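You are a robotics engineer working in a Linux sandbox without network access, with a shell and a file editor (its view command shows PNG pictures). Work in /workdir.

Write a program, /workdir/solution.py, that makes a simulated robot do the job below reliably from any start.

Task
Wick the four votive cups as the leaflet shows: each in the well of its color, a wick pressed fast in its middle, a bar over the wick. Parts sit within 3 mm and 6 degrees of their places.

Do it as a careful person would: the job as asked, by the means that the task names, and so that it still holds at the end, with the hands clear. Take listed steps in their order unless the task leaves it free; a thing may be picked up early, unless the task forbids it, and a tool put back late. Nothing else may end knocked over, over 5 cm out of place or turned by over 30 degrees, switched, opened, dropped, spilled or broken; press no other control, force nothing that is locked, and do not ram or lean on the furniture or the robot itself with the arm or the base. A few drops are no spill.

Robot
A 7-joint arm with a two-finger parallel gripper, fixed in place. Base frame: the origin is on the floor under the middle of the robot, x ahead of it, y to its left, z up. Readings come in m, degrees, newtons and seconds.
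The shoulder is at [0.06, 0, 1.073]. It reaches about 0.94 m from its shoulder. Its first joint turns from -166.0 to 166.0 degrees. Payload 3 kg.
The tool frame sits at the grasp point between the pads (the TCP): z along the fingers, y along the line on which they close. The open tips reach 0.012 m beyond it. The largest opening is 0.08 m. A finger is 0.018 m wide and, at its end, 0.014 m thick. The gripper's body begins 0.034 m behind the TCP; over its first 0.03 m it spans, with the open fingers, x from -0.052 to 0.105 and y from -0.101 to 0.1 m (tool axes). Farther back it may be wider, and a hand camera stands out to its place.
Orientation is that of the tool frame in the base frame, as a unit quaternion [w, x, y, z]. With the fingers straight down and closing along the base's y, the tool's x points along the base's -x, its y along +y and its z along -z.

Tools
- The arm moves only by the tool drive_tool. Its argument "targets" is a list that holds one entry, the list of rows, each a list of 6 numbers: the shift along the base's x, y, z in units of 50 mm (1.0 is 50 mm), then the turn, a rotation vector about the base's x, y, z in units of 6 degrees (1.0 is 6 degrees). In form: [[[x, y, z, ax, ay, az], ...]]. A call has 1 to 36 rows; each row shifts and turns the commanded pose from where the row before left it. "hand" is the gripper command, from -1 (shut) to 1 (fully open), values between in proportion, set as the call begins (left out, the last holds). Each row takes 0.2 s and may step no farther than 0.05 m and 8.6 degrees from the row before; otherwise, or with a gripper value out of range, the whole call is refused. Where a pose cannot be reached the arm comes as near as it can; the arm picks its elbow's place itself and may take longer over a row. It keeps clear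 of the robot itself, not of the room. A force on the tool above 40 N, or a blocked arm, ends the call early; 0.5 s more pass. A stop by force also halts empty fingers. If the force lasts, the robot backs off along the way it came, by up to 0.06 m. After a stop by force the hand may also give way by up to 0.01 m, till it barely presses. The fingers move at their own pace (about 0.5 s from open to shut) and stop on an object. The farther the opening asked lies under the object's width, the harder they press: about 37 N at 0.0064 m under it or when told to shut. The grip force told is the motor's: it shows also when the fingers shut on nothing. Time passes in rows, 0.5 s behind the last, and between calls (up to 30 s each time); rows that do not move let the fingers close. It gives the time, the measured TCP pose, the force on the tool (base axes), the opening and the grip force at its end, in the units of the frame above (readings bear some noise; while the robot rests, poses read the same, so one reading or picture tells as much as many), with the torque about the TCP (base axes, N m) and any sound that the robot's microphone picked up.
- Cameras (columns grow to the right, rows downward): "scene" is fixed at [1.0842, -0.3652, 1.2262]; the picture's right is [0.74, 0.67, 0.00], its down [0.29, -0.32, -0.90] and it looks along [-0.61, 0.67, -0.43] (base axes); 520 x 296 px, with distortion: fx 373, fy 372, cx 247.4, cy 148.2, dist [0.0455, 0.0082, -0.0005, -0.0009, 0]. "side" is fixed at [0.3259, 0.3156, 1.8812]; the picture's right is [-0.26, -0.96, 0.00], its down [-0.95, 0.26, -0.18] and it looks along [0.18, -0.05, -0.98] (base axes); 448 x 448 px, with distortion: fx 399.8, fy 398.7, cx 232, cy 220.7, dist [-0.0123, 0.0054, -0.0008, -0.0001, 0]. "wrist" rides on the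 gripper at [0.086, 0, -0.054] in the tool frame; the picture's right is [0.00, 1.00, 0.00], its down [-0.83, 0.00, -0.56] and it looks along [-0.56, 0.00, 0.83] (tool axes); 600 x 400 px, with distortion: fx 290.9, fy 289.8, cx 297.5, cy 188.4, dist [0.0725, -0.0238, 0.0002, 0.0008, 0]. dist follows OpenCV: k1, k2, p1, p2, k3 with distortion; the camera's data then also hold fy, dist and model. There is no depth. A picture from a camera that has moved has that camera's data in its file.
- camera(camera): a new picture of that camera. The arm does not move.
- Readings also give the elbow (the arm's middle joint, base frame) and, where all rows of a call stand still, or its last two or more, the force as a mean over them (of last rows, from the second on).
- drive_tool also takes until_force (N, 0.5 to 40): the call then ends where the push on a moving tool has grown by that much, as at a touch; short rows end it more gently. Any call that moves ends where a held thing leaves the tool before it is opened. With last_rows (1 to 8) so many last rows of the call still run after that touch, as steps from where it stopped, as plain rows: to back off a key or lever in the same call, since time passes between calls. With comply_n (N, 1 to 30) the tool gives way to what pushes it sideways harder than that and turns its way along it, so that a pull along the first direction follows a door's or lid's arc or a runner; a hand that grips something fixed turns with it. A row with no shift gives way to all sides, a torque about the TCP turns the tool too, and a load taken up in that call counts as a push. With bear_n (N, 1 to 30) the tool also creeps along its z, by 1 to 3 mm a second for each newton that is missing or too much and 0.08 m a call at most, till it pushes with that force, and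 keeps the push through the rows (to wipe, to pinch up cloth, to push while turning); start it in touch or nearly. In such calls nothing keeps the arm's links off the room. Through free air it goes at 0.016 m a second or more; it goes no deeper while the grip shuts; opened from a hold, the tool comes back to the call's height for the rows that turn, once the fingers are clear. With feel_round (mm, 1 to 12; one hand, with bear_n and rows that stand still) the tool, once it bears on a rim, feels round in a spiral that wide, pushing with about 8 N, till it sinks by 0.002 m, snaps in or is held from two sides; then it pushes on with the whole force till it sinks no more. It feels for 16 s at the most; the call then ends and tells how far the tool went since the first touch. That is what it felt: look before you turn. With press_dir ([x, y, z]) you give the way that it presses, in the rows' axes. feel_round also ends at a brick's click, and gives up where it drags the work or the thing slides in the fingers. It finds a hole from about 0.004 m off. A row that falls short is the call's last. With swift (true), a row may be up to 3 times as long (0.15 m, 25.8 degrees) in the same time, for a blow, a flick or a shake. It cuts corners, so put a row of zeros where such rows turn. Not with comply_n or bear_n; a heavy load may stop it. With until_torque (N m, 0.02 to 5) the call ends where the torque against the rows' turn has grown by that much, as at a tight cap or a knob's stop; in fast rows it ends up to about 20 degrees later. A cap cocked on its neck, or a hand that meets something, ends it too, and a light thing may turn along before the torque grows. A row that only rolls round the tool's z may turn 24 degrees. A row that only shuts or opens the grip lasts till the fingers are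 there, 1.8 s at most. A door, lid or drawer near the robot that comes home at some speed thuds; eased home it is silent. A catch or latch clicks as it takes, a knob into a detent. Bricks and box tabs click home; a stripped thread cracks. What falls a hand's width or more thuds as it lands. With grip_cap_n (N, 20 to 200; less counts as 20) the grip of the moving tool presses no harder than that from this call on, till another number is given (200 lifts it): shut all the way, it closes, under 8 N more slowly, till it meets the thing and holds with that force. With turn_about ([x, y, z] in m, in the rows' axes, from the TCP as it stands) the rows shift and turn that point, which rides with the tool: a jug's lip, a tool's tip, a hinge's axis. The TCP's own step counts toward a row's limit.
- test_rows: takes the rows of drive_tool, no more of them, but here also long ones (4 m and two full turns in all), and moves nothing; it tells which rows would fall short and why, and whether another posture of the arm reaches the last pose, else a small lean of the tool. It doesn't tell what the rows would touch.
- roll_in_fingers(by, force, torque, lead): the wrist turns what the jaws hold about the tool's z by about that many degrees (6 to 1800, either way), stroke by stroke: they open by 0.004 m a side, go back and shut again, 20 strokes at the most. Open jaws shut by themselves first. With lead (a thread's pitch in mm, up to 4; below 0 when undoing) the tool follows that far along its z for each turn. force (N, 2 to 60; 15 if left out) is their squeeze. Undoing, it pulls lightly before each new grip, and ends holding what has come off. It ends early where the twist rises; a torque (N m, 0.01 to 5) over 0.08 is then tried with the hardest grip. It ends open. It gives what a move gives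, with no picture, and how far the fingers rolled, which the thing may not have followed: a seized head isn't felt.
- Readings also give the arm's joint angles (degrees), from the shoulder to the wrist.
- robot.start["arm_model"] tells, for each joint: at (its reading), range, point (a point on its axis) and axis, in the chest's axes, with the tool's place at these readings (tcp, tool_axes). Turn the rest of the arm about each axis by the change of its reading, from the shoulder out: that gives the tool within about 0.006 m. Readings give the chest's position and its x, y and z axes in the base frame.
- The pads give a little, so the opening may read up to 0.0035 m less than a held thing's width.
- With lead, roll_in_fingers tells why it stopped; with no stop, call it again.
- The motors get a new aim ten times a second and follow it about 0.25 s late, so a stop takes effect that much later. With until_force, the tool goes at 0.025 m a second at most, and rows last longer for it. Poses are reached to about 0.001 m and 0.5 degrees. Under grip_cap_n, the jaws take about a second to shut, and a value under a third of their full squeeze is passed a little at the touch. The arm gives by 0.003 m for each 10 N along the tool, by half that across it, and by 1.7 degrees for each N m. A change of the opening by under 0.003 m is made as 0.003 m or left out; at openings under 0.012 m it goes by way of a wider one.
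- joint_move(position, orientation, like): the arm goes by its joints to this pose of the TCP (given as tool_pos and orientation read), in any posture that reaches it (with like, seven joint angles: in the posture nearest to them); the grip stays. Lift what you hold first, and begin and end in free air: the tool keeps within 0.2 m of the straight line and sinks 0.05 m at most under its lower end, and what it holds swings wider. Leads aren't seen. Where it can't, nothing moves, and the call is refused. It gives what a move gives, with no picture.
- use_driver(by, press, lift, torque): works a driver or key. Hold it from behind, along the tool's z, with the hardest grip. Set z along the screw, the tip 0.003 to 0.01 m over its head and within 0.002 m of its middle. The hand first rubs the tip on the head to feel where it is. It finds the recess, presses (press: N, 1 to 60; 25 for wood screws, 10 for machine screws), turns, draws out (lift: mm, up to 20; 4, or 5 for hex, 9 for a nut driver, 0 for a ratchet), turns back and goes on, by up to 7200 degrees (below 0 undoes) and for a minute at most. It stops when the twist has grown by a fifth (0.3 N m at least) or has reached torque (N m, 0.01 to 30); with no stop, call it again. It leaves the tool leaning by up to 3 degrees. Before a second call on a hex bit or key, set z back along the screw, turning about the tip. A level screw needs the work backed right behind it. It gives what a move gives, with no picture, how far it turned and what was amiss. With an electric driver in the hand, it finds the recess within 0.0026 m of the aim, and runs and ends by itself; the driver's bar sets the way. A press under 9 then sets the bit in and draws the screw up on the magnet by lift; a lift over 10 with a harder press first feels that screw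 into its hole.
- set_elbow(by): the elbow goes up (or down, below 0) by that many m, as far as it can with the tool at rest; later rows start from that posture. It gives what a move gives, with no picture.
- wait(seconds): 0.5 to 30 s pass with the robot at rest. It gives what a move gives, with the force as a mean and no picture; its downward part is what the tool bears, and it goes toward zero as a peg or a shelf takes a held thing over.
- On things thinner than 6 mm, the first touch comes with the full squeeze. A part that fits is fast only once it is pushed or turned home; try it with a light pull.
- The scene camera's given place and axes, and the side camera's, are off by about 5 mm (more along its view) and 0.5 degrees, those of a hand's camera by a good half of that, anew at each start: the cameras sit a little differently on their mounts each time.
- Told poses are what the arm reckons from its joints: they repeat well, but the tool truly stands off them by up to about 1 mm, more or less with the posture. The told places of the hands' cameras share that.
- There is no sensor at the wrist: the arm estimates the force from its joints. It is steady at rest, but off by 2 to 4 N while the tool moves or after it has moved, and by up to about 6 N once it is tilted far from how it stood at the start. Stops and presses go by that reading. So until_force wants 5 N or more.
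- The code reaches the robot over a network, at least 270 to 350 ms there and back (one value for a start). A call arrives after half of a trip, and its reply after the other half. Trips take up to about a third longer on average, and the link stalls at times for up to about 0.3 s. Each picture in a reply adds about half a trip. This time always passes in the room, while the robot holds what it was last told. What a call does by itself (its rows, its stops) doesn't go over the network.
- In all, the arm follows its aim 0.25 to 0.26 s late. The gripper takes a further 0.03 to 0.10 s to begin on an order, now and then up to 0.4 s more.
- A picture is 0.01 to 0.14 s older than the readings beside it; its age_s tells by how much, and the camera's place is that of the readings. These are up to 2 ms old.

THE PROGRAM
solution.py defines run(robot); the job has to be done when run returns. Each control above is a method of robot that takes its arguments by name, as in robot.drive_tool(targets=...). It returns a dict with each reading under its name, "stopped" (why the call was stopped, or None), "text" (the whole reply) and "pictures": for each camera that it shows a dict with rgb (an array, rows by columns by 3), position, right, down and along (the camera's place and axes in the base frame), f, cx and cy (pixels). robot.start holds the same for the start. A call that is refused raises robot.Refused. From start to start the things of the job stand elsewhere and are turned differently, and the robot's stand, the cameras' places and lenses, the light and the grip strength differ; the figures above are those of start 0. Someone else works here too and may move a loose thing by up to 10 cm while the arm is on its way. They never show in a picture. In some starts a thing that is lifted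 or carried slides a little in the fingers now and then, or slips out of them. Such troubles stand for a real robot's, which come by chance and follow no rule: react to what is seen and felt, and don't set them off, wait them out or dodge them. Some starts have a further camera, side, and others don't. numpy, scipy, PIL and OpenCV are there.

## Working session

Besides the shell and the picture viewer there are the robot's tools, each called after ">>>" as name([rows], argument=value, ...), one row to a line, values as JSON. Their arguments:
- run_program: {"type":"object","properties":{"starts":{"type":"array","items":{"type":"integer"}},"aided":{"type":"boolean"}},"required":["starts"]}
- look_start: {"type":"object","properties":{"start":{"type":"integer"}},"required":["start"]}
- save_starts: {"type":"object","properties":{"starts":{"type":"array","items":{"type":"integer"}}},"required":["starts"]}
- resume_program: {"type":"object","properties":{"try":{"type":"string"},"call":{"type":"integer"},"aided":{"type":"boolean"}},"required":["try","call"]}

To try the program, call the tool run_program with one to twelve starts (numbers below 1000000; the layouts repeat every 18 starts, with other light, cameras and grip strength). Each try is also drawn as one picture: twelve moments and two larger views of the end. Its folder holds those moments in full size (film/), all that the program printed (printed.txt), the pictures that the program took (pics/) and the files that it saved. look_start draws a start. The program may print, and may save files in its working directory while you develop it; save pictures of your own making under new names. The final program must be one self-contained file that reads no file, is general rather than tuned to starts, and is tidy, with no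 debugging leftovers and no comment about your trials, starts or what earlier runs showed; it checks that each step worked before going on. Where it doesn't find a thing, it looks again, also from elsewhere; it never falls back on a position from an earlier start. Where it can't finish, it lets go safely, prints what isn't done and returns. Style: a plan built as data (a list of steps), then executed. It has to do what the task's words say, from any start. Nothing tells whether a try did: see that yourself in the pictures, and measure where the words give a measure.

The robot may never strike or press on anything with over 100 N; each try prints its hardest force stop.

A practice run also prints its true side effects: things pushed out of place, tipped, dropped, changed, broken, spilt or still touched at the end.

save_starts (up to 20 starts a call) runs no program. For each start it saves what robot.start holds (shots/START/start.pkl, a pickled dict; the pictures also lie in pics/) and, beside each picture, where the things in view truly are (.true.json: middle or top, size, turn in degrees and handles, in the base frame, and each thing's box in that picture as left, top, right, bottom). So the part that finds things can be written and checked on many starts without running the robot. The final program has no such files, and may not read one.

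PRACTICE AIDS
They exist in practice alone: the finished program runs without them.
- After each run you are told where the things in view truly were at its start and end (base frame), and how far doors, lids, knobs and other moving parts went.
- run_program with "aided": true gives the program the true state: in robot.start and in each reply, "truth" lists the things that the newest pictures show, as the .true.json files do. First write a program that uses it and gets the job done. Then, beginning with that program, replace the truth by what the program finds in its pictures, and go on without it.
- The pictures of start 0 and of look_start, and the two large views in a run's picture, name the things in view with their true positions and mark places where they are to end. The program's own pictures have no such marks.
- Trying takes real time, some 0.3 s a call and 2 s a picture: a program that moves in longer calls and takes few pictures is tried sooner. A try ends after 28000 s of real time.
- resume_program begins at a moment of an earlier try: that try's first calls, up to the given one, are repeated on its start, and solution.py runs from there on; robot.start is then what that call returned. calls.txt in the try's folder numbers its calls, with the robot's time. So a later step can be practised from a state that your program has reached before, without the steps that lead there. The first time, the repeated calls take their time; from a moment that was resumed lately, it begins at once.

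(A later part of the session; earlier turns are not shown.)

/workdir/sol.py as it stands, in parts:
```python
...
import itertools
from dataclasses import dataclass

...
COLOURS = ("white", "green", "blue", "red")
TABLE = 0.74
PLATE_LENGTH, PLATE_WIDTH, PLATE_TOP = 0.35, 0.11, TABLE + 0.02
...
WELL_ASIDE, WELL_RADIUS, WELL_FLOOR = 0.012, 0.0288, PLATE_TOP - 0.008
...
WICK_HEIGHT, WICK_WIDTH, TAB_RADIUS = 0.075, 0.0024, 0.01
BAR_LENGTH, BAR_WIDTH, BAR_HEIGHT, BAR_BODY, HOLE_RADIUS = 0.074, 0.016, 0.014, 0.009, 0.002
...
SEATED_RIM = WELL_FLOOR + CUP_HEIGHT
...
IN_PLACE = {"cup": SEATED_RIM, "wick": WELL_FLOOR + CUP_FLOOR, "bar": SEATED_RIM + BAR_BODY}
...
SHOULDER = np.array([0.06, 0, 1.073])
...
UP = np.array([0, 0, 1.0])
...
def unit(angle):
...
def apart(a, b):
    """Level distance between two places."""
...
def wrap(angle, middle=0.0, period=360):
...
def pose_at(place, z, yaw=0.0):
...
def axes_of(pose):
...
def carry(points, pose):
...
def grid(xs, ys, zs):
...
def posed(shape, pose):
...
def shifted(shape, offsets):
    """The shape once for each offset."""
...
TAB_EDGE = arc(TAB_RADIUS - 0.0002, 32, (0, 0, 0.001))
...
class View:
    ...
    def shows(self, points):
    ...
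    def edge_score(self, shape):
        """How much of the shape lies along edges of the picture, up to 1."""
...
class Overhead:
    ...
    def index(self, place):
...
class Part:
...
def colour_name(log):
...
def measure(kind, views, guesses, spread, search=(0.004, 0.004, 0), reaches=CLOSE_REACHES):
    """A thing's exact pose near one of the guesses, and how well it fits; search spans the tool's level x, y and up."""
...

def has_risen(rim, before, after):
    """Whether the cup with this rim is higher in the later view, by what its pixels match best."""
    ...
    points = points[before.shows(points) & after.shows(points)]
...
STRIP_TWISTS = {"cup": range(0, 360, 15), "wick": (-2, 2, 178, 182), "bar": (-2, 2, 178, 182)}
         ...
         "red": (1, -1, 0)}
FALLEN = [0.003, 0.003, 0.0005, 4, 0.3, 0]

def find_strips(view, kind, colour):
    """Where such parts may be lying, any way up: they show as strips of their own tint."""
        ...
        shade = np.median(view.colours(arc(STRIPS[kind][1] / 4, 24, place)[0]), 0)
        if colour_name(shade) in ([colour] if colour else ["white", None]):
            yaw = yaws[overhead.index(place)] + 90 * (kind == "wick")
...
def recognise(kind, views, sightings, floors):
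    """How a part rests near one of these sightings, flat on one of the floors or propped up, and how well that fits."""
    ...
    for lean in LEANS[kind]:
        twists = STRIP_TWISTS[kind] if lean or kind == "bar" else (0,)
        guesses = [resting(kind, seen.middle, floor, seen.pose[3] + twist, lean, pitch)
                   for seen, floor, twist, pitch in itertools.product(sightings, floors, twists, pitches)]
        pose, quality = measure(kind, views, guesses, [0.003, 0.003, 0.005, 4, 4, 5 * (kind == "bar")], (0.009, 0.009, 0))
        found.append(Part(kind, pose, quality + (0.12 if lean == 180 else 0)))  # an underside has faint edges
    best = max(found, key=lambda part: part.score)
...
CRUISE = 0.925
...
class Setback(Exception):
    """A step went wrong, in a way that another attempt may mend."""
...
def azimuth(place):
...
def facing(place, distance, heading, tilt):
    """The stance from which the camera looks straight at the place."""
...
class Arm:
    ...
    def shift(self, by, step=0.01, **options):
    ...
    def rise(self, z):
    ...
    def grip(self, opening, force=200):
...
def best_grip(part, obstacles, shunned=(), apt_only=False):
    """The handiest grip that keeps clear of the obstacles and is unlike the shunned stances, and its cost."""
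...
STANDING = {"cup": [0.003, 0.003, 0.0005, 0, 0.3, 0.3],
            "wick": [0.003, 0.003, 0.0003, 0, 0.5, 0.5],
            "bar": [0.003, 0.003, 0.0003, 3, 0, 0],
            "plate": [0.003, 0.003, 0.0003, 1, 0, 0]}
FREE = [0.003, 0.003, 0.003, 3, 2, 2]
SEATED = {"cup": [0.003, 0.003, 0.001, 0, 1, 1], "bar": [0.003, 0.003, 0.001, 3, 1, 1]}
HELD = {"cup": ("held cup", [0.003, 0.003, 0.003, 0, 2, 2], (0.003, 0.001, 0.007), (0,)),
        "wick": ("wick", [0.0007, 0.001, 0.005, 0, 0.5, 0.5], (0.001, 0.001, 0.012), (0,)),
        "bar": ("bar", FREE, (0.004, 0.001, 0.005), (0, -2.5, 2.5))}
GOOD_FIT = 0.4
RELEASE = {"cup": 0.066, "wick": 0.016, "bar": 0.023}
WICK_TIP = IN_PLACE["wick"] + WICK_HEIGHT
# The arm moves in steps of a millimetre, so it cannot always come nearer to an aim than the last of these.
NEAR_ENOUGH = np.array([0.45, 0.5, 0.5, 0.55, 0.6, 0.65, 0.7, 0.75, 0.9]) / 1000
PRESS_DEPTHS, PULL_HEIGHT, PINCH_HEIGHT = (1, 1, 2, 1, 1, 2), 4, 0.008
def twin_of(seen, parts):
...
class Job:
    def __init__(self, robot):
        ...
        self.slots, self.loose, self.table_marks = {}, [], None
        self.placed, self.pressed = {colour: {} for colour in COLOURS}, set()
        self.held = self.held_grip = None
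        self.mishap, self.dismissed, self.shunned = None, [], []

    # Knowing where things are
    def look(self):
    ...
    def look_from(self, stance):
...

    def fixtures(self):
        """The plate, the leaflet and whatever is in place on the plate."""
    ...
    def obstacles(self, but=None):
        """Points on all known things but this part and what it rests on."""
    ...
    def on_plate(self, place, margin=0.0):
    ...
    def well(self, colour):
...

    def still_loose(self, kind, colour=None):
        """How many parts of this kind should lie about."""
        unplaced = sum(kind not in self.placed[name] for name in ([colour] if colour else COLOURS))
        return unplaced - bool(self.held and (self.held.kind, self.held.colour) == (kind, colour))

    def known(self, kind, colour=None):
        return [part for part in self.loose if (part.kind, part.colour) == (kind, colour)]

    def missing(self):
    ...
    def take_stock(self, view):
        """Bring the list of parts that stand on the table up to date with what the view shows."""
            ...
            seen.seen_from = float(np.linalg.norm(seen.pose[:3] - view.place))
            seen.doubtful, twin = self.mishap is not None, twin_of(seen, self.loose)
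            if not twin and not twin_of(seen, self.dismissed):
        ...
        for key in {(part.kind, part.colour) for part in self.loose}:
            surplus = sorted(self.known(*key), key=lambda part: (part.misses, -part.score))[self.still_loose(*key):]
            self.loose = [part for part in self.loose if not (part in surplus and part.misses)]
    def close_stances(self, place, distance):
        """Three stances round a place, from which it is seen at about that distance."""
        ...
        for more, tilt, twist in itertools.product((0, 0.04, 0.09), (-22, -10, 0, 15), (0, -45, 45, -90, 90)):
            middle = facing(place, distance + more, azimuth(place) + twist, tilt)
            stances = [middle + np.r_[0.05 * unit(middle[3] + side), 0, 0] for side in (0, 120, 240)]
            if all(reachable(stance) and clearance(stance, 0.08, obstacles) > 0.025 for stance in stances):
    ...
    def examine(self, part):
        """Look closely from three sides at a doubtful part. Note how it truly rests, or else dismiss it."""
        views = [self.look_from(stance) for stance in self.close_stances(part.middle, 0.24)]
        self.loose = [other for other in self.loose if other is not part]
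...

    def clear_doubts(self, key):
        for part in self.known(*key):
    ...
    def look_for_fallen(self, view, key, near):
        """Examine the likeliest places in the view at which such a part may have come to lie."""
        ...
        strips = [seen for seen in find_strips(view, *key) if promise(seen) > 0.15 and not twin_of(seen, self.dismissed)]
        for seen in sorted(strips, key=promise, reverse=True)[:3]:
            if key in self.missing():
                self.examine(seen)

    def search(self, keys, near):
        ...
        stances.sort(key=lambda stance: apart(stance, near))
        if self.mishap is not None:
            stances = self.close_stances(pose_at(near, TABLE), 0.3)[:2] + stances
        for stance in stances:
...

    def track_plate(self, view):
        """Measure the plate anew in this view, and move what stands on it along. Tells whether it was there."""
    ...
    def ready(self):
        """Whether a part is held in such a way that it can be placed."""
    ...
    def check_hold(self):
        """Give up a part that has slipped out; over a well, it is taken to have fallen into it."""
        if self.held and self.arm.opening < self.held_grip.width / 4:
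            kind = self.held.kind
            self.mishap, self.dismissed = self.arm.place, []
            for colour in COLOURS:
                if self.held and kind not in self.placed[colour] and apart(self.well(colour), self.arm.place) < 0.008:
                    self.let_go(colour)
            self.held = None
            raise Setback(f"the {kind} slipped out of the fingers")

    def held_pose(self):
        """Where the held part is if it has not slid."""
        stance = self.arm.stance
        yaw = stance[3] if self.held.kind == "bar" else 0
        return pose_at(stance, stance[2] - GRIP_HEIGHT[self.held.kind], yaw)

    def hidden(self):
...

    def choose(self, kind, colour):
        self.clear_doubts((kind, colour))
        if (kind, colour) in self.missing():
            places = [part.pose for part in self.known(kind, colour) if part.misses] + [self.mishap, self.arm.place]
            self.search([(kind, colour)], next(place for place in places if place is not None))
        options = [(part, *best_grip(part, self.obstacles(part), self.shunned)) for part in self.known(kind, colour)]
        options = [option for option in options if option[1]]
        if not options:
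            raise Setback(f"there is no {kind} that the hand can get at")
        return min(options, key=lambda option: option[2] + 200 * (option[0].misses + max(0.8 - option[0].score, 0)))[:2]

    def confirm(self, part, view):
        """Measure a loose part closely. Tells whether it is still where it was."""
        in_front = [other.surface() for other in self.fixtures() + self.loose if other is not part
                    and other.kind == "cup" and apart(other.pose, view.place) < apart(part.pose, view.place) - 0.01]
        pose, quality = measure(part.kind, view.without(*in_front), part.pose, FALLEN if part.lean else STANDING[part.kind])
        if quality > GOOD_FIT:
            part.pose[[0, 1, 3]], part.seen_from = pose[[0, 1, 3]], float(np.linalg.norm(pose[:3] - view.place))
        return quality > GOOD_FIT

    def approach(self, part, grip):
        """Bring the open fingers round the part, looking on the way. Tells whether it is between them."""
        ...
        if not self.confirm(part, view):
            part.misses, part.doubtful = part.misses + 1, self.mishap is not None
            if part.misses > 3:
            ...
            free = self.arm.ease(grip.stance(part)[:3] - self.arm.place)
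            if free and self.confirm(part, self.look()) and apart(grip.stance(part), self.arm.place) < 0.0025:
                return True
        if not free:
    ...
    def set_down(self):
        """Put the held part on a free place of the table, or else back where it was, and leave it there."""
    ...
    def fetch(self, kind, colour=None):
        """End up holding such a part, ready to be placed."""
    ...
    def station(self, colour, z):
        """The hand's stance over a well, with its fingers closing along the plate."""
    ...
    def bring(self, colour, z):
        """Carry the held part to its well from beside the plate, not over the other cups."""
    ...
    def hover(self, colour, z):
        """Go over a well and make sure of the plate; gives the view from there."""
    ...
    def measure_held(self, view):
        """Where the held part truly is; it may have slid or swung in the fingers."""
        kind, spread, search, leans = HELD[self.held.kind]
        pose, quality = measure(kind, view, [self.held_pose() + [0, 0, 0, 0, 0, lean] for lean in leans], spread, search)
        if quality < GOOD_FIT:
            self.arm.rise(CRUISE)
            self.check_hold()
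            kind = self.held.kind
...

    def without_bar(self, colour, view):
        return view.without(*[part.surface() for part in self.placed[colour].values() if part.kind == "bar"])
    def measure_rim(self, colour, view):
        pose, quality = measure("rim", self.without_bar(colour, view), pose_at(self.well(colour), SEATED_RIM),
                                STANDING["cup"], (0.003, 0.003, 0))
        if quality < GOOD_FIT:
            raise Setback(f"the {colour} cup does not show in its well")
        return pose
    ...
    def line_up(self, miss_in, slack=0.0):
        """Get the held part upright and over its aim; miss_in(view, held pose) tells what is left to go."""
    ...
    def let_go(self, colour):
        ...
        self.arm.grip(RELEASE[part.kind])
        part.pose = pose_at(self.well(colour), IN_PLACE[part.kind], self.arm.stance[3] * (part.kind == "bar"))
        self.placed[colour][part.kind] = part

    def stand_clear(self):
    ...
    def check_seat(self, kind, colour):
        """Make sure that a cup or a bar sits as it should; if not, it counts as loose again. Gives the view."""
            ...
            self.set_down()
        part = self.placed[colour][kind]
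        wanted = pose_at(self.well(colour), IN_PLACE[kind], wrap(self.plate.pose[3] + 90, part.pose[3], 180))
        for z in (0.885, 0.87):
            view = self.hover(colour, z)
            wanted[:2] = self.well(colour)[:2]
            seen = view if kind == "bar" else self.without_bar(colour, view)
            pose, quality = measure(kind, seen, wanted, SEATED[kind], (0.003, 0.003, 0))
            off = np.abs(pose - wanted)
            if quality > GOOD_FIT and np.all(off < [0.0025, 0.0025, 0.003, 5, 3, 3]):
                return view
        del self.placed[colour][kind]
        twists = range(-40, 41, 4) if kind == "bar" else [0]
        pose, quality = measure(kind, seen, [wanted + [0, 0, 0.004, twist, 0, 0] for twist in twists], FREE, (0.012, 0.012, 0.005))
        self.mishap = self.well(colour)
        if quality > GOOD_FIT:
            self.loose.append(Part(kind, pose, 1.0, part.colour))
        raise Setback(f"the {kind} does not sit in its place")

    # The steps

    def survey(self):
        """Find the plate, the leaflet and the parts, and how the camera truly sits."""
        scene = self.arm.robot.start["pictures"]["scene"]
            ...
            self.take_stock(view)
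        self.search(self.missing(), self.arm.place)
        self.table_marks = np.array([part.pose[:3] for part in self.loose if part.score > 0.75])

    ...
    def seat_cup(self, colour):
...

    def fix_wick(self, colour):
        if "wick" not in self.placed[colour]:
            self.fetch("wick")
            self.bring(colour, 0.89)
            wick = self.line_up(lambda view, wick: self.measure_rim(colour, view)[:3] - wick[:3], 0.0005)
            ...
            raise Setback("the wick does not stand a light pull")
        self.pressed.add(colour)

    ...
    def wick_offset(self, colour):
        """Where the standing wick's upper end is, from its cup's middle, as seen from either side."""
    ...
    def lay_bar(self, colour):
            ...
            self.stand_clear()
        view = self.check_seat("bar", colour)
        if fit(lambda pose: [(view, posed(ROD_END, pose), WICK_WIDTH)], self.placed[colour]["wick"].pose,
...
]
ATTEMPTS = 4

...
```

```bash
cd /workdir && sed -n 312,350p src/a_vision.py; cat dev/exp15.py; cat dev/judge.py; cat dev/build.sh; cat src/z_debug.py
```

```text
            kernel = np.zeros((2 * half + 1, 2 * half + 1), np.float32)
            np.add.at(kernel, (rows + half, columns + half), part / len(part))
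            score = score + cv2.filter2D(field.sum(-1) * weight, -1, kernel, borderType=cv2.BORDER_CONSTANT)
        return score

    def strips(self, tint, length, width):
        """For every place, how clearly a strip of this size outdoes both its sides in the tint, and its yaw."""
        image = self.blur(self.log @ np.float32(tint), max(width / 8, 0.3 * self.pitch))
        pixels = np.stack(np.meshgrid(*map(np.arange, image.shape[::-1])), -1)
        half, yaws, scores = int(length / 2 / self.pitch), np.arange(0, 180, 6), []
        for yaw in yaws:
            aside = (0.8 * width / self.pitch + 1) * unit(yaw + 90)[:2]
            rise = image - np.maximum(sample(image, pixels + aside), sample(image, pixels - aside))
            columns, rows = np.round(np.outer(unit(yaw)[:2], np.arange(-half, half + 1))).astype(int) + half
            kernel = np.zeros((2 * half + 1, 2 * half + 1), np.float32)
            np.add.at(kernel, (rows, columns), 1 / len(rows))
            scores.append(cv2.filter2D(rise / (np.abs(rise) + 0.1) * self.clear, -1, kernel))
        return np.max(scores, 0), yaws[np.argmax(scores, 0)]

    def peaks(self, score, least, spacing, most):
        size = 2 * int(spacing / self.pitch) + 1
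        tops = (score >= cv2.dilate(score, np.ones((size, size), np.uint8))) & (score > least) & self.clear
        found = sorted(zip(*np.nonzero(tops)), key=lambda at: -score[at])[:most]
        return [(self.place(column, row), float(score[row, column])) for row, column in found]


CLOSE_REACHES = (3, 2, 1.5, 1.5, 1.5)


def fit(model, guess, spread, reaches=CLOSE_REACHES):
    """Pull a model onto the pictures' edges; model(values) lists (view, shape, stripe width or 0).

    spread tells how far each value is likely to be off. Gives the values and the share of the outline that fits.
    """
    spread, change = np.array(spread, float), np.zeros(len(guess))
    identity = np.eye(len(guess))
    for reach in reaches:
        found = [view.seek(shape, reach, width) for view, shape, width in model(guess + change * spread)]
        pixels, normal, shift, weight, usable = (np.concatenate(parts) for parts in zip(*found))


# ---- bench: let the bar slide down the wick (needs dev/judge.py before it)
VARY=False
def lay_bar(self, colour):
    if "bar" not in self.placed[colour]:
        if colour not in self.pressed:
            self.fix_wick(colour)
        self.fetch("bar")
        self.bring(colour, 0.885)
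        offset = self.wick_offset(colour)
        self.arm.shift(self.station(colour, 0.872)[:3] - self.arm.place, 0.02, rest=0)
        self.arm.shift(-0.014 * UP, 0.006)
        self.check_hold(); M=[]
        def miss_in(view,bar): M.append(self.measure_rim(colour, view)[:3] + offset - carry([0, 0, -0.005], bar)); return M[-1]
        bar = self.line_up(miss_in); inside=_rnd.choice([0.0015,0.0035])
        self.arm.shift((WICK_TIP-inside+BAR_HEIGHT-bar[2])*UP,0.003); self.look(); n=_S['n']
        self.check_hold()
        self.let_go(colour); self.look(); b=_tn('bar',self.arm.place)
        _log('SLID',_json.dumps(dict(c=colour,inside=inside,n=n,miss=np.round(M[-1]@self.arm.axes*1000,2)[:2].tolist(),bar=[b['centre'],b['tilt'],round(float(wrap(b['yaw']-self.arm.stance[3],0,180)),1)],text=[x for x in self.arm.reading['text'].split('\n') if 'sound' in x or 'heard' in x])))
        self.stand_clear()
    self.check_seat("bar", colour)
Job.lay_bar=lay_bar; _wrap(Job,'lay_bar',True)
PLAN[:]=PLAN[:13]
for _st in PLAN: _st.action=getattr(Job,_st.action.__name__)


# ---- after the job: log the true end state, then tip every cup to see whether its wick is fast
import random
_rnd=random.Random(); _V={}
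def _tn(name,p):
    ts=sorted((t for t in _S['truth'] if name in t['name']),key=lambda t:apart(t['centre'],p)); return ts[0] if ts else None
_cr=Arm.creep
def _creep(self,n):
    if n>PULL_HEIGHT and _V.get('quick'): p=self.push; self.drive([(n*0.001*UP,np.zeros(3))],rest=2); r=self.push-p
    else: r=_cr(self,n)
    _V.setdefault('F',[]).append(round(r,1)); return r
Arm.creep=_creep
_pp=Job.press_and_pull
def _pp2(self,c,depth,v):
    _V.update(quick=VARY and _rnd.random()<0.4,F=[]); w0=_tn('wick',self.arm.place); r=_pp(self,c,depth,v); cu=_tn(c,self.arm.place); w=_tn('wick',self.arm.place)
    _log('PULL',_json.dumps(dict(c=c,depth=depth,seen=r,z=cu['foot_top_z'][0],wz=w['foot_top_z'][0],tilt=w0['tilt'],hand=np.round(self.arm.axes[2,:2]*57.3,2).tolist(),op=self.arm.opening,**_V))); return r
Job.press_and_pull=_pp2; VARY=True
_ci=Job.close_in
def _ci2(self,m,t):
    r=_ci(self,m,t); _log('miss',np.round(m@self.arm.axes*1000,2)[:2],r); return r
Job.close_in=_ci2
_lg=Job.let_go
def _lg2(self,c):
    if self.held.kind=='bar': self.look(); _log('BAR SEATED',c,self.arm.reading['force'])
    _lg(self,c)
Job.let_go=_lg2
def tip(j,a,c):
    j.hover(c,0.885); w=level(j.well(c)); wk=_tn('wick',w); b=_tn('bar',w); cu=_tn('cup',w); end=[cu['name'],cu['centre'],cu['tilt'],wk['centre'],wk['tilt'],b['centre'],b['tilt']]
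    a.shift(w+0.85*UP-a.place,0.02,opening=0.072); a.shift(w+0.805*UP-a.place,0.01); a.grip(0); a.shift(0.02*UP,0.005); a.rise(0.95); j.placed[c].clear()
    az=azimuth(j.plate.pose)-75; s=stance_at(around(0.45,az,1.05),az+90); a.follow(j.route(s)+sweep(s,stance_at(s,az+90,-108))); j.look()
    cu=_tn(c,a.place); wk=_tn('wick',a.place); held=a.opening>0.04
    ok=bool(cu and wk and abs(cu['tilt']-wk['tilt'])<2 and abs(np.linalg.norm(np.subtract(cu['centre'],wk['centre']))-0.0175)<0.002)
    r=[c,ok,held,cu and [cu['tilt'],cu['centre']],wk and [wk['tilt'],wk['centre']],end]; a.follow(sweep(a.stance,s),0.08); return r
_J=[]; _ji=Job.__init__
def _init(self,r): _ji(self,r); _J.append(self)
Job.__init__=_init
_job=_run
def _run(robot):
    _job(robot); j=_J[0]; out=open('trials.txt','w'); _log('JOB END')
    for c in COLOURS:
        if len(j.placed[c])==3:
            try: out.write(_json.dumps(tip(j,j.arm,c))+'\n'); out.flush()
            except Setback as e: print('judge',e); j.break_off()
#!/bin/sh
cd /workdir; cat src/a_vision.py src/b_job.py > sol.py
if [ "$1" = final ]; then cp sol.py solution.py; else cat sol.py src/z_debug.py $2 > solution.py; fi
python3 -c "import ast;ast.parse(open('/workdir/solution.py').read())"


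# ---- dev logging
import functools as _ft, json as _json, time as _time, traceback as _tb
np.set_printoptions(precision=4,suppress=True,linewidth=200)
_f=open('out.txt','w'); _S={'t':0,'n':0,'truth':None,'d':0}; _L=[]; _A=[]
def _log(*a): _f.write('%6.1f #%d '%(_S['t'],_S['n'])+'  '*_S['d']+' '.join(map(str,a))+'\n'); _f.flush()
_print=print
def print(*a): _log('PRINT',*a); _print(*a)
def _s(x):
    if isinstance(x,Part): return f'<{x.kind} {x.colour or ""} {np.round(x.pose[:4],4)} l{x.pose[4]:.0f} p{x.pose[5]:.0f} s{x.score:.2f} m{x.misses}{"?"*x.doubtful}>'
    if isinstance(x,Grip): return f'<g {x.turned}{x.skew:+} t{x.tilt}{x.tipping:+} h{x.hold} w{x.width}>'
    if isinstance(x,np.ndarray): return str(np.round(x,4)) if x.size<10 else 'arr'
    if isinstance(x,(tuple,list)): return '('+','.join(map(_s,x))+')' if len(x)<8 else 'list'
    if isinstance(x,(float,np.floating)): return '%.4f'%x
    return str(x) if isinstance(x,(str,int,bool,np.bool_,type(None))) else ''
def _wrap(cls,name,enter=False):
    f=getattr(cls,name)
    @_ft.wraps(f)
    def g(self,*a,**k):
        if enter: _log('>',name,*map(_s,a))
        _S['d']+=enter
        try: r=f(self,*a,**k)
        finally: _S['d']-=enter
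        if not enter or r is not None: _log('<' if enter else '=',name,*(() if enter else map(_s,a)),'->',_s(r))
        return r
    setattr(cls,name,g)
for _n in('survey','seat_cup','fix_wick','lay_bar','search','find_plate_again','set_down','approach','check_seat','make_fast','line_up','wick_offset'): _wrap(Job,_n,True)
for _n in('pick_up','free_spot'): _wrap(Job,_n)
_wrap(Arm,'regroup'); _wrap(Arm,'feel_in')
for _st in PLAN: _st.action=getattr(Job,_st.action.__name__)
def _near(kind,p):
    ts=[t for t in _S['truth'] or [] if kind.split()[-1].replace('rim','cup') in t['name']]
    if not ts: return ''
    t=min(ts,key=lambda t:apart(t['centre'],p)); z=t['foot_top_z'][kind!='wick']
    return 'err %s tilt %s'%(np.round((p[:3]-[*t['centre'][:2],z])*1000,1),t['tilt'])
_measure=measure
def measure(kind,view,guess,spread,*a):
    p,q=_measure(kind,view,guess,spread,*a); guess=np.atleast_2d(guess)[0]; view=np.atleast_1d(view)[0]
    if not _S.get('quiet'): _log('m',kind,'q%.2f'%q,'d',np.round((p-guess)*[1e3,1e3,1e3,1,1,1],1),'tool',np.round((p[:3]-view.tool)@view.tool_axes*1000,1) if apart(p,view.tool)<0.05 else '',_near(kind,p))
    return p,q
_cal=calibrate
def calibrate(v,p):
    r=_cal(v,p); _log('calibrate',len(v),_s(r)); _json.dump(r[0].tolist(),open('mount.json','w')); return r
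_ts=Job.take_stock
def _take(self,view):
    b=set(map(id,self.loose)); old=list(self.loose); _ts(self,view)
    new=[p for p in self.loose if id(p) not in b]; gone=[p for p in old if p not in self.loose]
    if new or gone: _log('stock +',*map(_s,new),'-',*map(_s,gone))
Job.take_stock=_take
_ex=Job.examine; _rec=recognise
def recognise(kind,views,*a):
    _S['quiet']=1; t=_time.process_time(); p,q=_rec(kind,views,*a); _S['quiet']=0; m=Part(kind,p).middle
    ts=[t for t in _S['truth'] or [] if kind in t['name']]; tr=min(ts,key=lambda t:apart(t['centre'],m)) if ts else None
    _log('recognise',_s(Part(kind,p,q)),'mid',_s(m),'truth',tr and (tr['centre'],tr['tilt']),'cpu %.1f'%(_time.process_time()-t)); return p,q
def _examine(self,part):
    _log('examine',_s(part)); _ex(self,part)
Job.examine=_examine
class _Late(BaseException): pass
_CAP=[1700]
class _R:
    def __init__(s,r): s.r=r; s.start=r.start; s.Refused=r.Refused; s.last=r.start
    def __getattr__(s,n):
        def f(**k):
            if _S['t']>_CAP[0]: raise _Late()
            l=getattr(s.r,n)(**k); _S['n']+=1; _S['t']=l.get('time_s',_S['t'])
            if 'truth' in l and n=='camera': _S['truth']=l['truth']
            if n=='camera': _L.append(dict(tag='x',n=_S['n'],truth=l.get('truth'),**{q:s.last[q] for q in('time_s','tool_pos','orientation','opening','joint angles')})); _json.dump(_L,open('log.json','w'))
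            elif 'tool_pos' in l: s.last=l
            if n=='drive_tool':
                _S['aim']=_S.get('aim',np.array(s.start['tool_pos']))+0.05*np.sum(k['targets'][0],0)[:3]; e=np.array(l['tool_pos'])-_S['aim']
                _A.append([_S['n'],*np.round(e*1000,1),*np.round(50*np.sum(k['targets'][0],0)[:3],1),len(k['targets'][0]),int(bool(l['stopped']) or 'short' in l['text']),l['force'][2]])
            if l.get('stopped') or n=='joint_move' or 'short' in l.get('text',''): _S['aim']=np.array(l['tool_pos'])
            odd=[x for x in l.get('text','').split('\n') if any(w in x for w in('heard','short','left','leav'))]
            if l.get('stopped') or odd: _log('STOP',l.get('stopped'),odd,l.get('tool_pos'),l.get('force'),l.get('opening'),l.get('joint angles'))
            return l
        return f
_run=run
def run(robot):
    try: _run(_R(robot))
    except _Late: print('TIME CAP')
    except Exception: _log(_tb.format_exc()); _print(_tb.format_exc()[-600:])
    _log('end'); _json.dump(np.array(_A).tolist(),open('aim.json','w'))
```

```bash
cd /workdir && cat dev/drop.py; cat dev/t39.py; cat dev/t37.py; cat dev/t28.py; cat dev/ds.py; ls; ls dev
```

```text
# ---- bench: deliberately dropped parts, no pressing
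_CAP[0]=1300
_rng=np.random.default_rng(int(_time.time()*1e6)%2**31); _N={'cup':0,'wick':0,'bar':0}
Job.make_fast=lambda self,c,f: None
PLAN[:]=[s for s in PLAN if 'last look' not in s.name]
_bring=Job.bring
def _drop(j,tag):
    a=j.arm; k=j.held.kind; a.drive([],rest=3,opening=0.08); _log('DROP',tag,k,_s(a.stance)); a.grip(0); j.check_hold()
def _bring2(self,c,z):
    k=self.held.kind; _N[k]+=1; a=self.arm
    if _N[k]==2:
        way=self.route(self.station(c,z)); way=[w for w in way if not self.on_plate(w[:3],0.07)][:int(_rng.uniform(6,14))] or way[:6]
        a.follow(way); s=raised(a.stance,0.9)
        for t in _rng.permutation([-1,1]):
            e=stance_at(s,s[3],t*_rng.uniform(*{'cup':(55,70),'wick':(40,65),'bar':(40,65)}[k]))
            if all(map(reachable,sweep(s,e))) and clearance(e,0.08,self.obstacles())>0.02: a.follow(sweep(a.stance,s)+sweep(s,e)); break
        if k=='bar':
            a.drive([(np.zeros(3),unit(a.stance[3])*_rng.choice([-22,22]))])
        _drop(self,'topple')
    _bring(self,c,z)
def _hover2(self,c,z):
    if self.held and _N[self.held.kind]==4 and self.ready():
        _N[self.held.kind]+=1; way=self.route(self.station(c,z)); d=_rng.uniform(0.005,0.09)
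        self.arm.follow([w for i,w in enumerate(way) if i==0 or apart(w,self.well(c))>d]); _drop(self,'plate')
    return _hover(self,c,z)
_hover=Job.hover; Job.bring=_bring2; Job.hover=_hover2
import glob,json,sys,numpy as np,time
sys.path[:0]=['.','dev']
from sol import *; import ds
from multiprocessing import Pool
def swing(view,stance,lengths):
    swings=np.arange(-36,37,1.0); sc=[]
    for s in swings:
        pose=np.r_[stance[:4],0,s]
        sc.append(view.edge_score(shifted(posed(TAB_EDGE,pose),grid(0,[-0.0007,0,0.0007],-lengths)@axes_of(pose).T)).max())
    sc=np.array(sc); i=sc.argmax(); return swings[i],sc[i],sc[np.abs(swings-swings[i])>8].max()
def one(d):
    mount=np.array(json.load(open(d+'/mount.json'))); R=[]; last=None
    for e in ds.entries(d):
        if e['opening']<0.004 and abs(e['tool_pos'][2]-0.889)<0.003 and e['tool_pos']!=last:
            last=e['tool_pos']; v=View(ds.picture(e['file']),mount,e['opening']); a=Arm.__new__(Arm); a.reading=e; s=a.stance
            t=min((t for t in e['truth'] if 'wick' in t['name']),key=lambda t:apart(t['centre'],s),default=None)
            if not t or t['centre'][2]<0.83: continue
            t0=time.time(); r=swing(v,s,np.arange(0.065,0.0721,0.0007))
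            R.append([int(d[-3:]),e['n'],t['tilt'],*r,(s[2]-t['foot_top_z'][0])*1000,time.time()-t0])
    return R
if __name__=='__main__':
    R=np.array(sum(Pool(2).map(one,sorted(glob.glob('runs/05[014]_*')+glob.glob('runs/04[23]_*'))),[])); np.set_printoptions(precision=2,suppress=True,linewidth=200,threshold=100000)
    print(len(R)); n=R[R[:,2]<3]; print(np.percentile(n,[0,1,5,50,95,99,100],axis=0)); print(R[(R[:,2]>=3)|(np.abs(R[:,3])>3.5)][:40])
import glob,json,sys,collections,numpy as np
R=[]
for d in sorted(glob.glob(f'runs/{sys.argv[1]}_*')):
    s=int(d.split('start')[1]); S={}
    for l in open(d+'/out.txt'):
        if ' SLID ' in l: r=json.loads(l.split(' SLID ')[1]); S.setdefault(r['c'],[]).append(r)
    try: T={t[0]:t for t in map(json.loads,open(d+'/trials.txt'))}
    except Exception: T={}
    for c,rs in S.items():
        t=T.get(c); r=rs[-1]; print(s,c[0],len(rs),'FAST' if t and t[1] else 'LOOSE' if t and t[2] else '-',r['inside'],r['miss'],r['bar'][0][2],r['bar'][1:],r['text'])
        if t and t[2]: R.append(dict(r,ok=t[1],s=s))
def tab(name,key):
    D=collections.defaultdict(list)
    for r in R: D[key(r)].append(r['ok'])
    print(name,' | '.join('%s: %d/%d'%(k,sum(v),len(v)) for k,v in sorted(D.items())))
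tab('inside',lambda r:r['inside']); tab('s',lambda r:r['s'])
import glob,json,sys,collections,re,numpy as np
P=[]; J=[]
for d in sorted(glob.glob(f'runs/{sys.argv[1]}_*')):
    s=int(d.split('start')[1]); L=open(d+'/out.txt').read().split('\n'); last={}; bar={}; miss=None; end=None
    for l in L:
        if ' PULL ' in l: r=json.loads(l.split(' PULL ')[1]); r['s']=s; r['ok']=r['z']>0.7535; P.append(r); last.setdefault(r['c'],[]).append(r)
        if ' miss ' in l: miss=l.split(' miss ')[1]
        if 'BAR SEATED' in l: bar[l.split()[-4]]=(miss,l[l.index('['):])
        if 'JOB END' in l: end=l.split()[0]
    print(s,'end',end)
    try: T=[json.loads(l) for l in open(d+'/trials.txt')]
    except Exception: T=[]
    for t in T:
        e=t[5]; J.append(t[1]); print('   ',t[0],'FAST' if t[1] else 'LOOSE' if t[2] else 'lost',len(last.get(t[0],[])),'tries; wick',np.round((np.subtract(e[3],e[1]))[:2]*1000),'bar',bar.get(t[0]),last[t[0]][-1]['z'] if t[0] in last else '')
print(sum(J),len(J))
def tab(name,key):
    D=collections.defaultdict(list)
    for r in P: D[key(r)].append(r['ok'])
    print(name,' | '.join('%s: %d/%d'%(k,sum(v),len(v)) for k,v in sorted(D.items())))
tab('depth,quick',lambda r:(r['depth'],bool(r['quick']))); tab('seen',lambda r:r['seen']); tab('tilt',lambda r:r['tilt']); tab('start',lambda r:r['s']); tab('steps',lambda r:len(r['F'])-2)
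tab('F',lambda r:round(sum(r['F'][1:-1])))
import json,glob,numpy as np,cv2
def entries(run):
    L=json.load(open(run+'/log.json')); fs=sorted(f for f in glob.glob(run+'/pics/*_wrist.png') if '/000_' not in f); fs.sort(key=lambda f:int(f.split('/')[-1].split('_')[0]))
    assert len(L)==len(fs),(run,len(L),len(fs))
    for l,f in zip(L,fs): l['file']=f
    return L
def picture(f):
    d=json.load(open(f.replace('.png','.json'))); d['rgb']=cv2.imread(f)[...,::-1].copy(); return d
RUNS=sorted(glob.glob('runs/033_*')+glob.glob('runs/034_*')+glob.glob('runs/016_*'))
def things(run):
    T={}
    for l in entries(run):
        if l['tag'] in('survey','plate'):
            for t in l['truth']: T[(t['name'],tuple(np.round(t['centre'],2)))]=t
    return list(T.values())
dev
pics
runs
shots
sol.py
solution.py
src
start0
a.png
a_vision_v1.py
a_vision_v2.py
a_vision_v3.py
a_vision_v4.py
a_vision_v5.py
aided.py
at.py
b.png
b_job_v1.py
b_job_v2.py
b_job_v3.py
b_job_v4.py
b_job_v5.py
b_job_v6.py
b_job_v7.py
base.py
build.sh
collect.py
crop.py
dl.sh
dl2.py
drop.py
ds.py
exp.py
exp10.py
exp11.py
exp12.py
exp13.py
exp14.py
exp15.py
exp2.py
exp3.py
exp4.py
exp5.py
exp6.py
exp7.py
exp8.py
exp9.py
fk.py
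gentle.py
head.py
judge.py
m.py
m_scene.png
m_side.png
m_wrist.png
mont.py
mounts.pkl
o.png
plan.py
probe.py
stat.py
t1.py
t10.py
t11.py
t12.py
t13.py
t14.py
t15.py
t16.py
t17.py
t18.py
t19.py
t2.py
t20.py
t21.py
t22.py
t23.py
t24.py
t25.py
t26.py
t27.py
t28.py
t29.py
t3.py
t30.py
t31.py
t32.py
t33.py
t34.py
t35.py
t36.py
t37.py
t38.py
t39.py
t4.pkl
t4.py
t5.py
t6.py
t7.py
t8.py
t9.py
tr.py
u.py
vis.py
```

```bash
cd /workdir && grep -h "PRINT" runs/04[0-9]_*/out.txt runs/05[0-9]_*/out.txt | sed 's/.*PRINT//' | sed 's/white\|green\|blue\|red/X/g' | sort | uniq -c | sort -rn | head -40
```

```text
     63  wick in the X cup: the wick is not between the fingers
     58  All four cups are wicked.
     42  X cup: the cup slipped out of the fingers
     29  last look at the X cup: the wick does not stand a light pull
     27  wick in the X cup: the wick slipped out of the fingers
     20  bar on the X cup: the bar slipped out of the fingers
     12  bar on the X cup: there is no bar that the hand can get at
     11  wick in the X cup: the X cup does not show in its well
     11  X cup: there is no cup that the hand can get at
      8  wick in the X cup: there is no wick that the hand can get at
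      8  wick in the X cup: the arm does not get where it should
      8  last look at the X cup: the bar does not sit in its place
      7  TIME CAP
      5  last look at the X cup: there is no bar that the hand can get at
      5  X cup: the arm does not get where it should
      4  last look at the X cup: the wick is not between the fingers
      4  judge the X cup does not show in its well
      3  bar on the X cup: the arm does not get where it should
      3  X cup: the cup does not sit right in the fingers
      3  X cup: no cup could be picked up
      3  Not done: wick in the X cup, wick in the X cup, wick in the X cup, wick in the X cup, bar on the X cup, bar on the X cup, bar on the X cup, bar on the X cup, last look at the X cup, last look at the X cup, last look at the X cup, last look at the X cup
      3  Not done: wick in the X cup, bar on the X cup, last look at the X cup
      2  the bar slipped out of the fingers
      2  last look at the X cup: the wick does not show above the bar
      2  bar on the X cup: the wick does not show above the bar
      2  bar on the X cup: the bar does not go down onto the cup
      2  Not done: wick in the X cup, bar on the X cup
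      2  Not done: last look at the X cup
      2  Not done: bar on the X cup
      1  wick in the X cup: the wick does not stand a light pull
      1  wick in the X cup: no wick stands upright in the X cup
      1  retop the cup slipped out of the fingers
      1  plain the arm does not get where it should
      1  lost
      1  judge no wick stands upright in the X cup
      1  drop the bar slipped out of the fingers
      1  bar on the X cup: the wick slipped out of the fingers
      1  bar on the X cup: the bar does not sit in its place
      1  bar on the X cup: no wick stands upright in the X cup
      1  Not done: wick in the X cup, wick in the X cup, wick in the X cup, bar on the X cup, bar on the X cup, bar on the X cup, last look at the X cup, last look at the X cup, last look at the X cup, last look at the X cup
```

```bash
cd /workdir && cp src/a_vision.py dev/a_vision_v7.py && cat > dev/edit8.py <<'EOF'
import re
def sub(s,a,b,n=1):
    assert s.count(a)==n,(s.count(a),a); return s.replace(a,b)
v=open('dev/a_vision_v7.py').read(); j=open('dev/b_job_v7.py').read()
v=sub(v,"from dataclasses import dataclass","from dataclasses import dataclass, replace")
v=sub(v,'''def has_risen(''','''def wick_swing(view, stance):
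    """How far a held wick has swung about the line on which the fingers close, by where its tab shows."""
    def score(swing):
        pose = np.r_[stance[:4], 0, swing]
        spots = grid(0, [-0.0007, 0, 0.0007], -np.arange(0.065, 0.0721, 0.0007)) @ axes_of(pose).T
        return view.edge_score(shifted(posed(TAB_EDGE, pose), spots)).max()

    return max(range(-36, 37), key=score)


def has_risen(''')
v=sub(v,'''        if colour_name(shade) in ([colour] if colour else ["white", None]):''','''        if 0.3 < apart(place, SHOULDER) < 0.92 and colour_name(shade) in ([colour] if colour else ["white", None]):''')
v=sub(v,'''        twists = STRIP_TWISTS[kind] if lean or kind == "bar" else (0,)
''','''        twists, span = (STRIP_TWISTS[kind], 0.009) if lean or kind == "bar" else ((0,), 0.018)
''')
v=sub(v,"(0.009, 0.009, 0))\n        found","(span, span, 0))\n        found")
v=sub(v,'''FALLEN = [0.003''','''FLOORS = {"cup": (TABLE, PLATE_TOP, WELL_FLOOR), "wick": (TABLE, PLATE_TOP, SEATED_RIM),
          "bar": (TABLE, PLATE_TOP, SEATED_RIM - 0.002)}
FALLEN = [0.003''')

j=sub(j,'''WICK_TIP = IN_PLACE["wick"] + WICK_HEIGHT
''','''WICK_TIP = IN_PLACE["wick"] + WICK_HEIGHT
IN_FUNNEL, MOST_SWING = 0.0015, 6
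''')
j=sub(j,'''        self.placed, self.pressed = {colour: {} for colour in COLOURS}, set()
        self.held = self.held_grip = None
        self.mishap, self.dismissed, self.shunned = None, [], []
''','''        self.placed, self.proven = {colour: {} for colour in COLOURS}, set()
        self.held = self.held_grip = None
        self.upset, self.clues, self.dismissed, self.shunned = False, {}, [], []
''')
j=sub(j,'''    def fixtures(self):''','''    def views_from(self, stances):
        """The views from those of the stances that the arm gets to."""
        for stance in stances:
            with contextlib.suppress(Setback):
                yield self.look_from(stance)

    def fixtures(self):''')
j=sub(j,'''    def still_loose(self''','''    def seat(self, kind, colour):
        """The pose that a part is to have at this well."""
        return pose_at(self.well(colour), IN_PLACE[kind], (self.plate.pose[3] + 90) * (kind == "bar"))

    def sits(self, kind, colour, pose):
        off = pose - self.seat(kind, colour)
        off[3] = wrap(off[3], 0, 180) * (kind == "bar")
        return bool(np.all(np.abs(off) < [0.0025, 0.0025, 0.003, 5.3, 3, 3]))

    def vacant(self, kind, colour):
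        """The wells at which such a part is still wanted."""
        return [name for name in ([colour] if colour else COLOURS) if kind not in self.placed[name]]

    def lose(self, kind, place):
        """Note that such a part has got out of hand about there; it may have knocked wicks loose."""
        self.upset, self.clues[kind], self.dismissed = True, place, []
        self.proven -= {("wick", colour) for colour in COLOURS if apart(self.well(colour), place) < 0.06}

    def still_loose(self''')
j=sub(j,'''        unplaced = sum(kind not in self.placed[name] for name in ([colour] if colour else COLOURS))
        return unplaced - bool(self.held and (self.held.kind, self.held.colour) == (kind, colour))
''','''        return len(self.vacant(kind, colour)) - bool(self.held and (self.held.kind, self.held.colour) == (kind, colour))
''')
j=sub(j,'''        return [part for part in self.loose if (part.kind, part.colour) == (kind, colour)]
''','''        """The loose parts of this kind, the surest first."""
        return sorted((part for part in self.loose if (part.kind, part.colour) == (kind, colour)),
                      key=lambda part: (part.misses, -part.score))
''')
j=sub(j,"seen.doubtful, twin = self.mishap is not None, twin_of","seen.doubtful, twin = self.upset, twin_of")
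j=sub(j,"surplus = sorted(self.known(*key), key=lambda part: (part.misses, -part.score))[self.still_loose(*key):]","surplus = self.known(*key)[self.still_loose(*key):]")
j=sub(j,'''            middle = facing(place, distance + more, azimuth(place) + twist, tilt)
''','''            heading = azimuth(place) + twist
            middle = facing(place + 0.025 * unit(heading), distance + more, heading, tilt)
''')
j=sub(j,"middle + np.r_[0.05 * unit(middle[3] + side), 0, 0]","middle + np.r_[0.05 * unit(heading + side), 0, 0]")
a=j.index("        views = [self.look_from(stance) for stance in self.close_stances(part.middle, 0.24)]"); b=j.index("    def clear_doubts")
j=j[:a]+'''        views = list(self.views_from(self.close_stances(part.middle, 0.24)))
        self.loose = [other for other in self.loose if other is not part]
        if views:
            strips = [seen for seen in find_strips(views[0], part.kind, part.colour) if apart(seen.middle, part.middle) < 0.03]
            floors = FLOORS[part.kind][:1 + self.on_plate(part.middle, 0.04) + self.on_plate(part.middle)]
            pose, quality = recognise(part.kind, views, [part] + strips[:1], floors)
            seen = Part(part.kind, pose, 0.9, part.colour)
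            if quality > 0.55 and not twin_of(seen, self.fixtures()):
                self.loose = [other for other in self.loose if not twin_of(seen, [other])]
                for colour in self.vacant(seen.kind, seen.colour):
                    if self.sits(seen.kind, colour, pose):
                        self.placed[colour][seen.kind] = seen
                        raise Setback(f"the {seen.kind} has turned up in its place at the {colour} well")
                self.loose.append(seen)
                return
        self.dismissed.append(part)

'''+j[b:]
j=sub(j,'''        for seen in sorted(strips, key=promise, reverse=True)[:3]:
            if key in self.missing():
''','''        seats = [Part(key[0], self.seat(key[0], colour), colour=key[1]) for colour in self.vacant(*key)]
        seats = [seat for seat in seats if apart(seat.pose, near) < 0.07 and not twin_of(seat, self.dismissed + self.loose)]
        for seen in seats + sorted(strips, key=promise, reverse=True)[:3]:
            if key in self.missing():
''')
a=j.index("        if self.mishap is not None:\n            stances = self.close"); b=j.index("    def track_plate")
j=j[:a]+'''        if self.upset:
            stances = self.close_stances(pose_at(near, TABLE), 0.3)[:2] + stances
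        for view in self.views_from(stances):
            self.take_stock(view)
            for key in keys if self.upset else ():
                self.clear_doubts(key)
                if key in self.missing():
                    self.look_for_fallen(view, key, near)
            if not set(keys).intersection(self.missing()):
                return
        self.upset, self.dismissed = True, []

'''+j[b:]
j=sub(j,'''        self.search(self.missing(), self.arm.place)
''','''        if self.missing():
            self.search(self.missing(), self.arm.place)
''')
a=j.index('''        """Give up a part that has slipped out'''); b=j.index("    def held_pose")
j=j[:a]+'''        if self.held and self.arm.opening < self.held_grip.width / 4:
            kind, self.held = self.held.kind, None
            self.lose(kind, self.arm.place)
            raise Setback(f"the {kind} slipped out of the fingers")

'''+j[b:]
a=j.index("    def choose("); b=j.index("    def confirm")
j=j[:a]+'''    def choose(self, kind, colour):
        """The part to take next, and the grip for it. One that lies on the plate is in the way and comes first."""
        def trouble(option):
            part, _, cost = option
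            return cost + 200 * (part.misses + max(0.8 - part.score, 0)) - 500 * self.on_plate(part.middle)

        key = kind, colour
        self.clear_doubts(key)
        if key in self.missing():
            places = [part.pose for part in self.known(*key) if part.misses] + [self.arm.place]
            self.search([key], self.clues.get(kind, places[0]))
        if key not in self.missing():
            self.clues.pop(kind, None)
        options = [(part, *best_grip(part, self.obstacles(part), self.shunned))
                   for part in self.known(*key)[:self.still_loose(*key)]]
        options = [option for option in options if option[1]]
        if not options:
            raise Setback(f"there is no {kind} that the hand can get at")
        return min(options, key=trouble)[:2]

'''+j[b:]
j=sub(j,"part.misses + 1, self.mishap is not None","part.misses + 1, self.upset")
j=sub(j,'''            if free and self.confirm(part, self.look()) and apart(grip.stance(part), self.arm.place) < 0.0025:
''','''            leeway = 0.0025 if part.standing else 0.006
            if free and self.confirm(part, self.look()) and apart(grip.stance(part), self.arm.place) < leeway:
''')
a=j.index("        kind, spread, search, leans = HELD"); b=j.index("    def without_bar")
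j=j[:a]+'''        kind = self.held.kind
        shape, spread, search, leans = HELD[kind]
        pose, quality = measure(shape, view, [self.held_pose() + [0, 0, 0, 0, 0, lean] for lean in leans], spread, search)
        swing = wick_swing(view, self.arm.stance) if kind == "wick" else 0
        if abs(swing) > MOST_SWING:
            self.held_grip = replace(self.held_grip, tilt=swing, apt=False)
        if quality < GOOD_FIT or not self.ready():
            self.arm.rise(CRUISE)
            self.check_hold()
            self.set_down()
            raise Setback(f"the {kind} does not sit right in the fingers")
        return pose

'''+j[b:]
j=sub(j,'''        pose, quality = measure("rim", self.without_bar(colour, view), pose_at(self.well(colour), SEATED_RIM),
                                STANDING["cup"], (0.003, 0.003, 0))
        if quality < GOOD_FIT:
''','''        pose, quality = measure("rim", self.without_bar(colour, view), self.seat("cup", colour), STANDING["cup"],
                                (0.003, 0.003, 0))
        if quality < GOOD_FIT:
            self.proven -= {("cup", colour), ("wick", colour)}
''')
j=sub(j,'''        part.pose = pose_at(self.well(colour), IN_PLACE[part.kind], self.arm.stance[3] * (part.kind == "bar"))
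''','''        part.pose = self.seat(part.kind, colour)
''')
a=j.index("        part = self.placed[colour][kind]\n        wanted"); b=j.index("    # The steps")
j=j[:a]+'''        for z in (0.885, 0.87):
            view = self.hover(colour, z)
            seen, seat = view if kind == "bar" else self.without_bar(colour, view), self.seat(kind, colour)
            pose, quality = measure(kind, seen, seat, SEATED[kind], (0.003, 0.003, 0))
            if quality > GOOD_FIT and self.sits(kind, colour, pose):
                self.proven.add((kind, colour))
                return view
        part = self.unplace(kind, colour)
        guesses = [seat + [0, 0, 0.004, twist, 0, 0] for twist in (range(-40, 41, 4) if kind == "bar" else [0])]
        pose, quality = measure(kind, seen, guesses, FREE, (0.012, 0.012, 0.005))
        if quality > GOOD_FIT:
            self.loose.append(Part(kind, pose, 1.0, part.colour))
        raise Setback(f"the {kind} does not sit in its place")

    def unplace(self, kind, colour):
        self.lose(kind, self.well(colour))
        self.proven.discard((kind, colour))
        return self.placed[colour].pop(kind)

'''+j[b:]
j=sub(j,'''    def fix_wick(self, colour):
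        if "wick" not in''','''    def fix_wick(self, colour):
        if ("cup", colour) not in self.proven:
            self.seat_cup(colour)
        if "wick" not in''')
j=sub(j,"self.pressed.add(colour)",'self.proven.add(("wick", colour))')
j=sub(j,'''        if quality < GOOD_FIT:
            raise Setback(f"no wick stands''','''        if quality < GOOD_FIT:
            self.unplace("wick", colour)
            raise Setback(f"no wick stands''')
a=j.index("    def lay_bar"); b=j.index('''        view = self.check_seat("bar", colour)''')
j=j[:a]+'''    def lay_bar(self, colour):
        """Set the bar's funnel on the wick's tip and let it slide down: a bar still held could lever the wick loose."""
        if "bar" not in self.placed[colour]:
            self.fetch("bar")
            if ("wick", colour) not in self.proven:
                self.fix_wick(colour)
                self.fetch("bar")
            self.bring(colour, 0.885)
            offset = self.wick_offset(colour)
            self.arm.shift(self.station(colour, 0.872)[:3] - self.arm.place, 0.02, rest=0)
            self.arm.shift(-0.014 * UP, 0.006)
            self.check_hold()
            bar = self.line_up(lambda view, bar: self.measure_rim(colour, view)[:3] + offset - carry([0, 0, -0.005], bar))
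            self.arm.shift((WICK_TIP - IN_FUNNEL + BAR_HEIGHT - bar[2]) * UP, 0.003)
            self.check_hold()
            self.let_go(colour)
            self.stand_clear()
'''+j[b:]
j=sub(j,"ATTEMPTS = 4","ATTEMPTS = 6")
assert 'mishap' not in j and 'self.pressed' not in j
open('src/a_vision.py','w').write(v); open('src/b_job.py','w').write(j)
EOF
python3 dev/edit8.py && sh dev/build.sh final && python3 -c "import sol" && python3 -m pyflakes sol.py; awk 'length>125{print FILENAME": "FNR": "length}' sol.py
```

```text
sol.py: 450: 126
sol.py: 1119: 127
sol.py: 1218: 127
sol.py: 1335: 126
sol.py: 1519: 130
python3.13: No module named pyflakes
```

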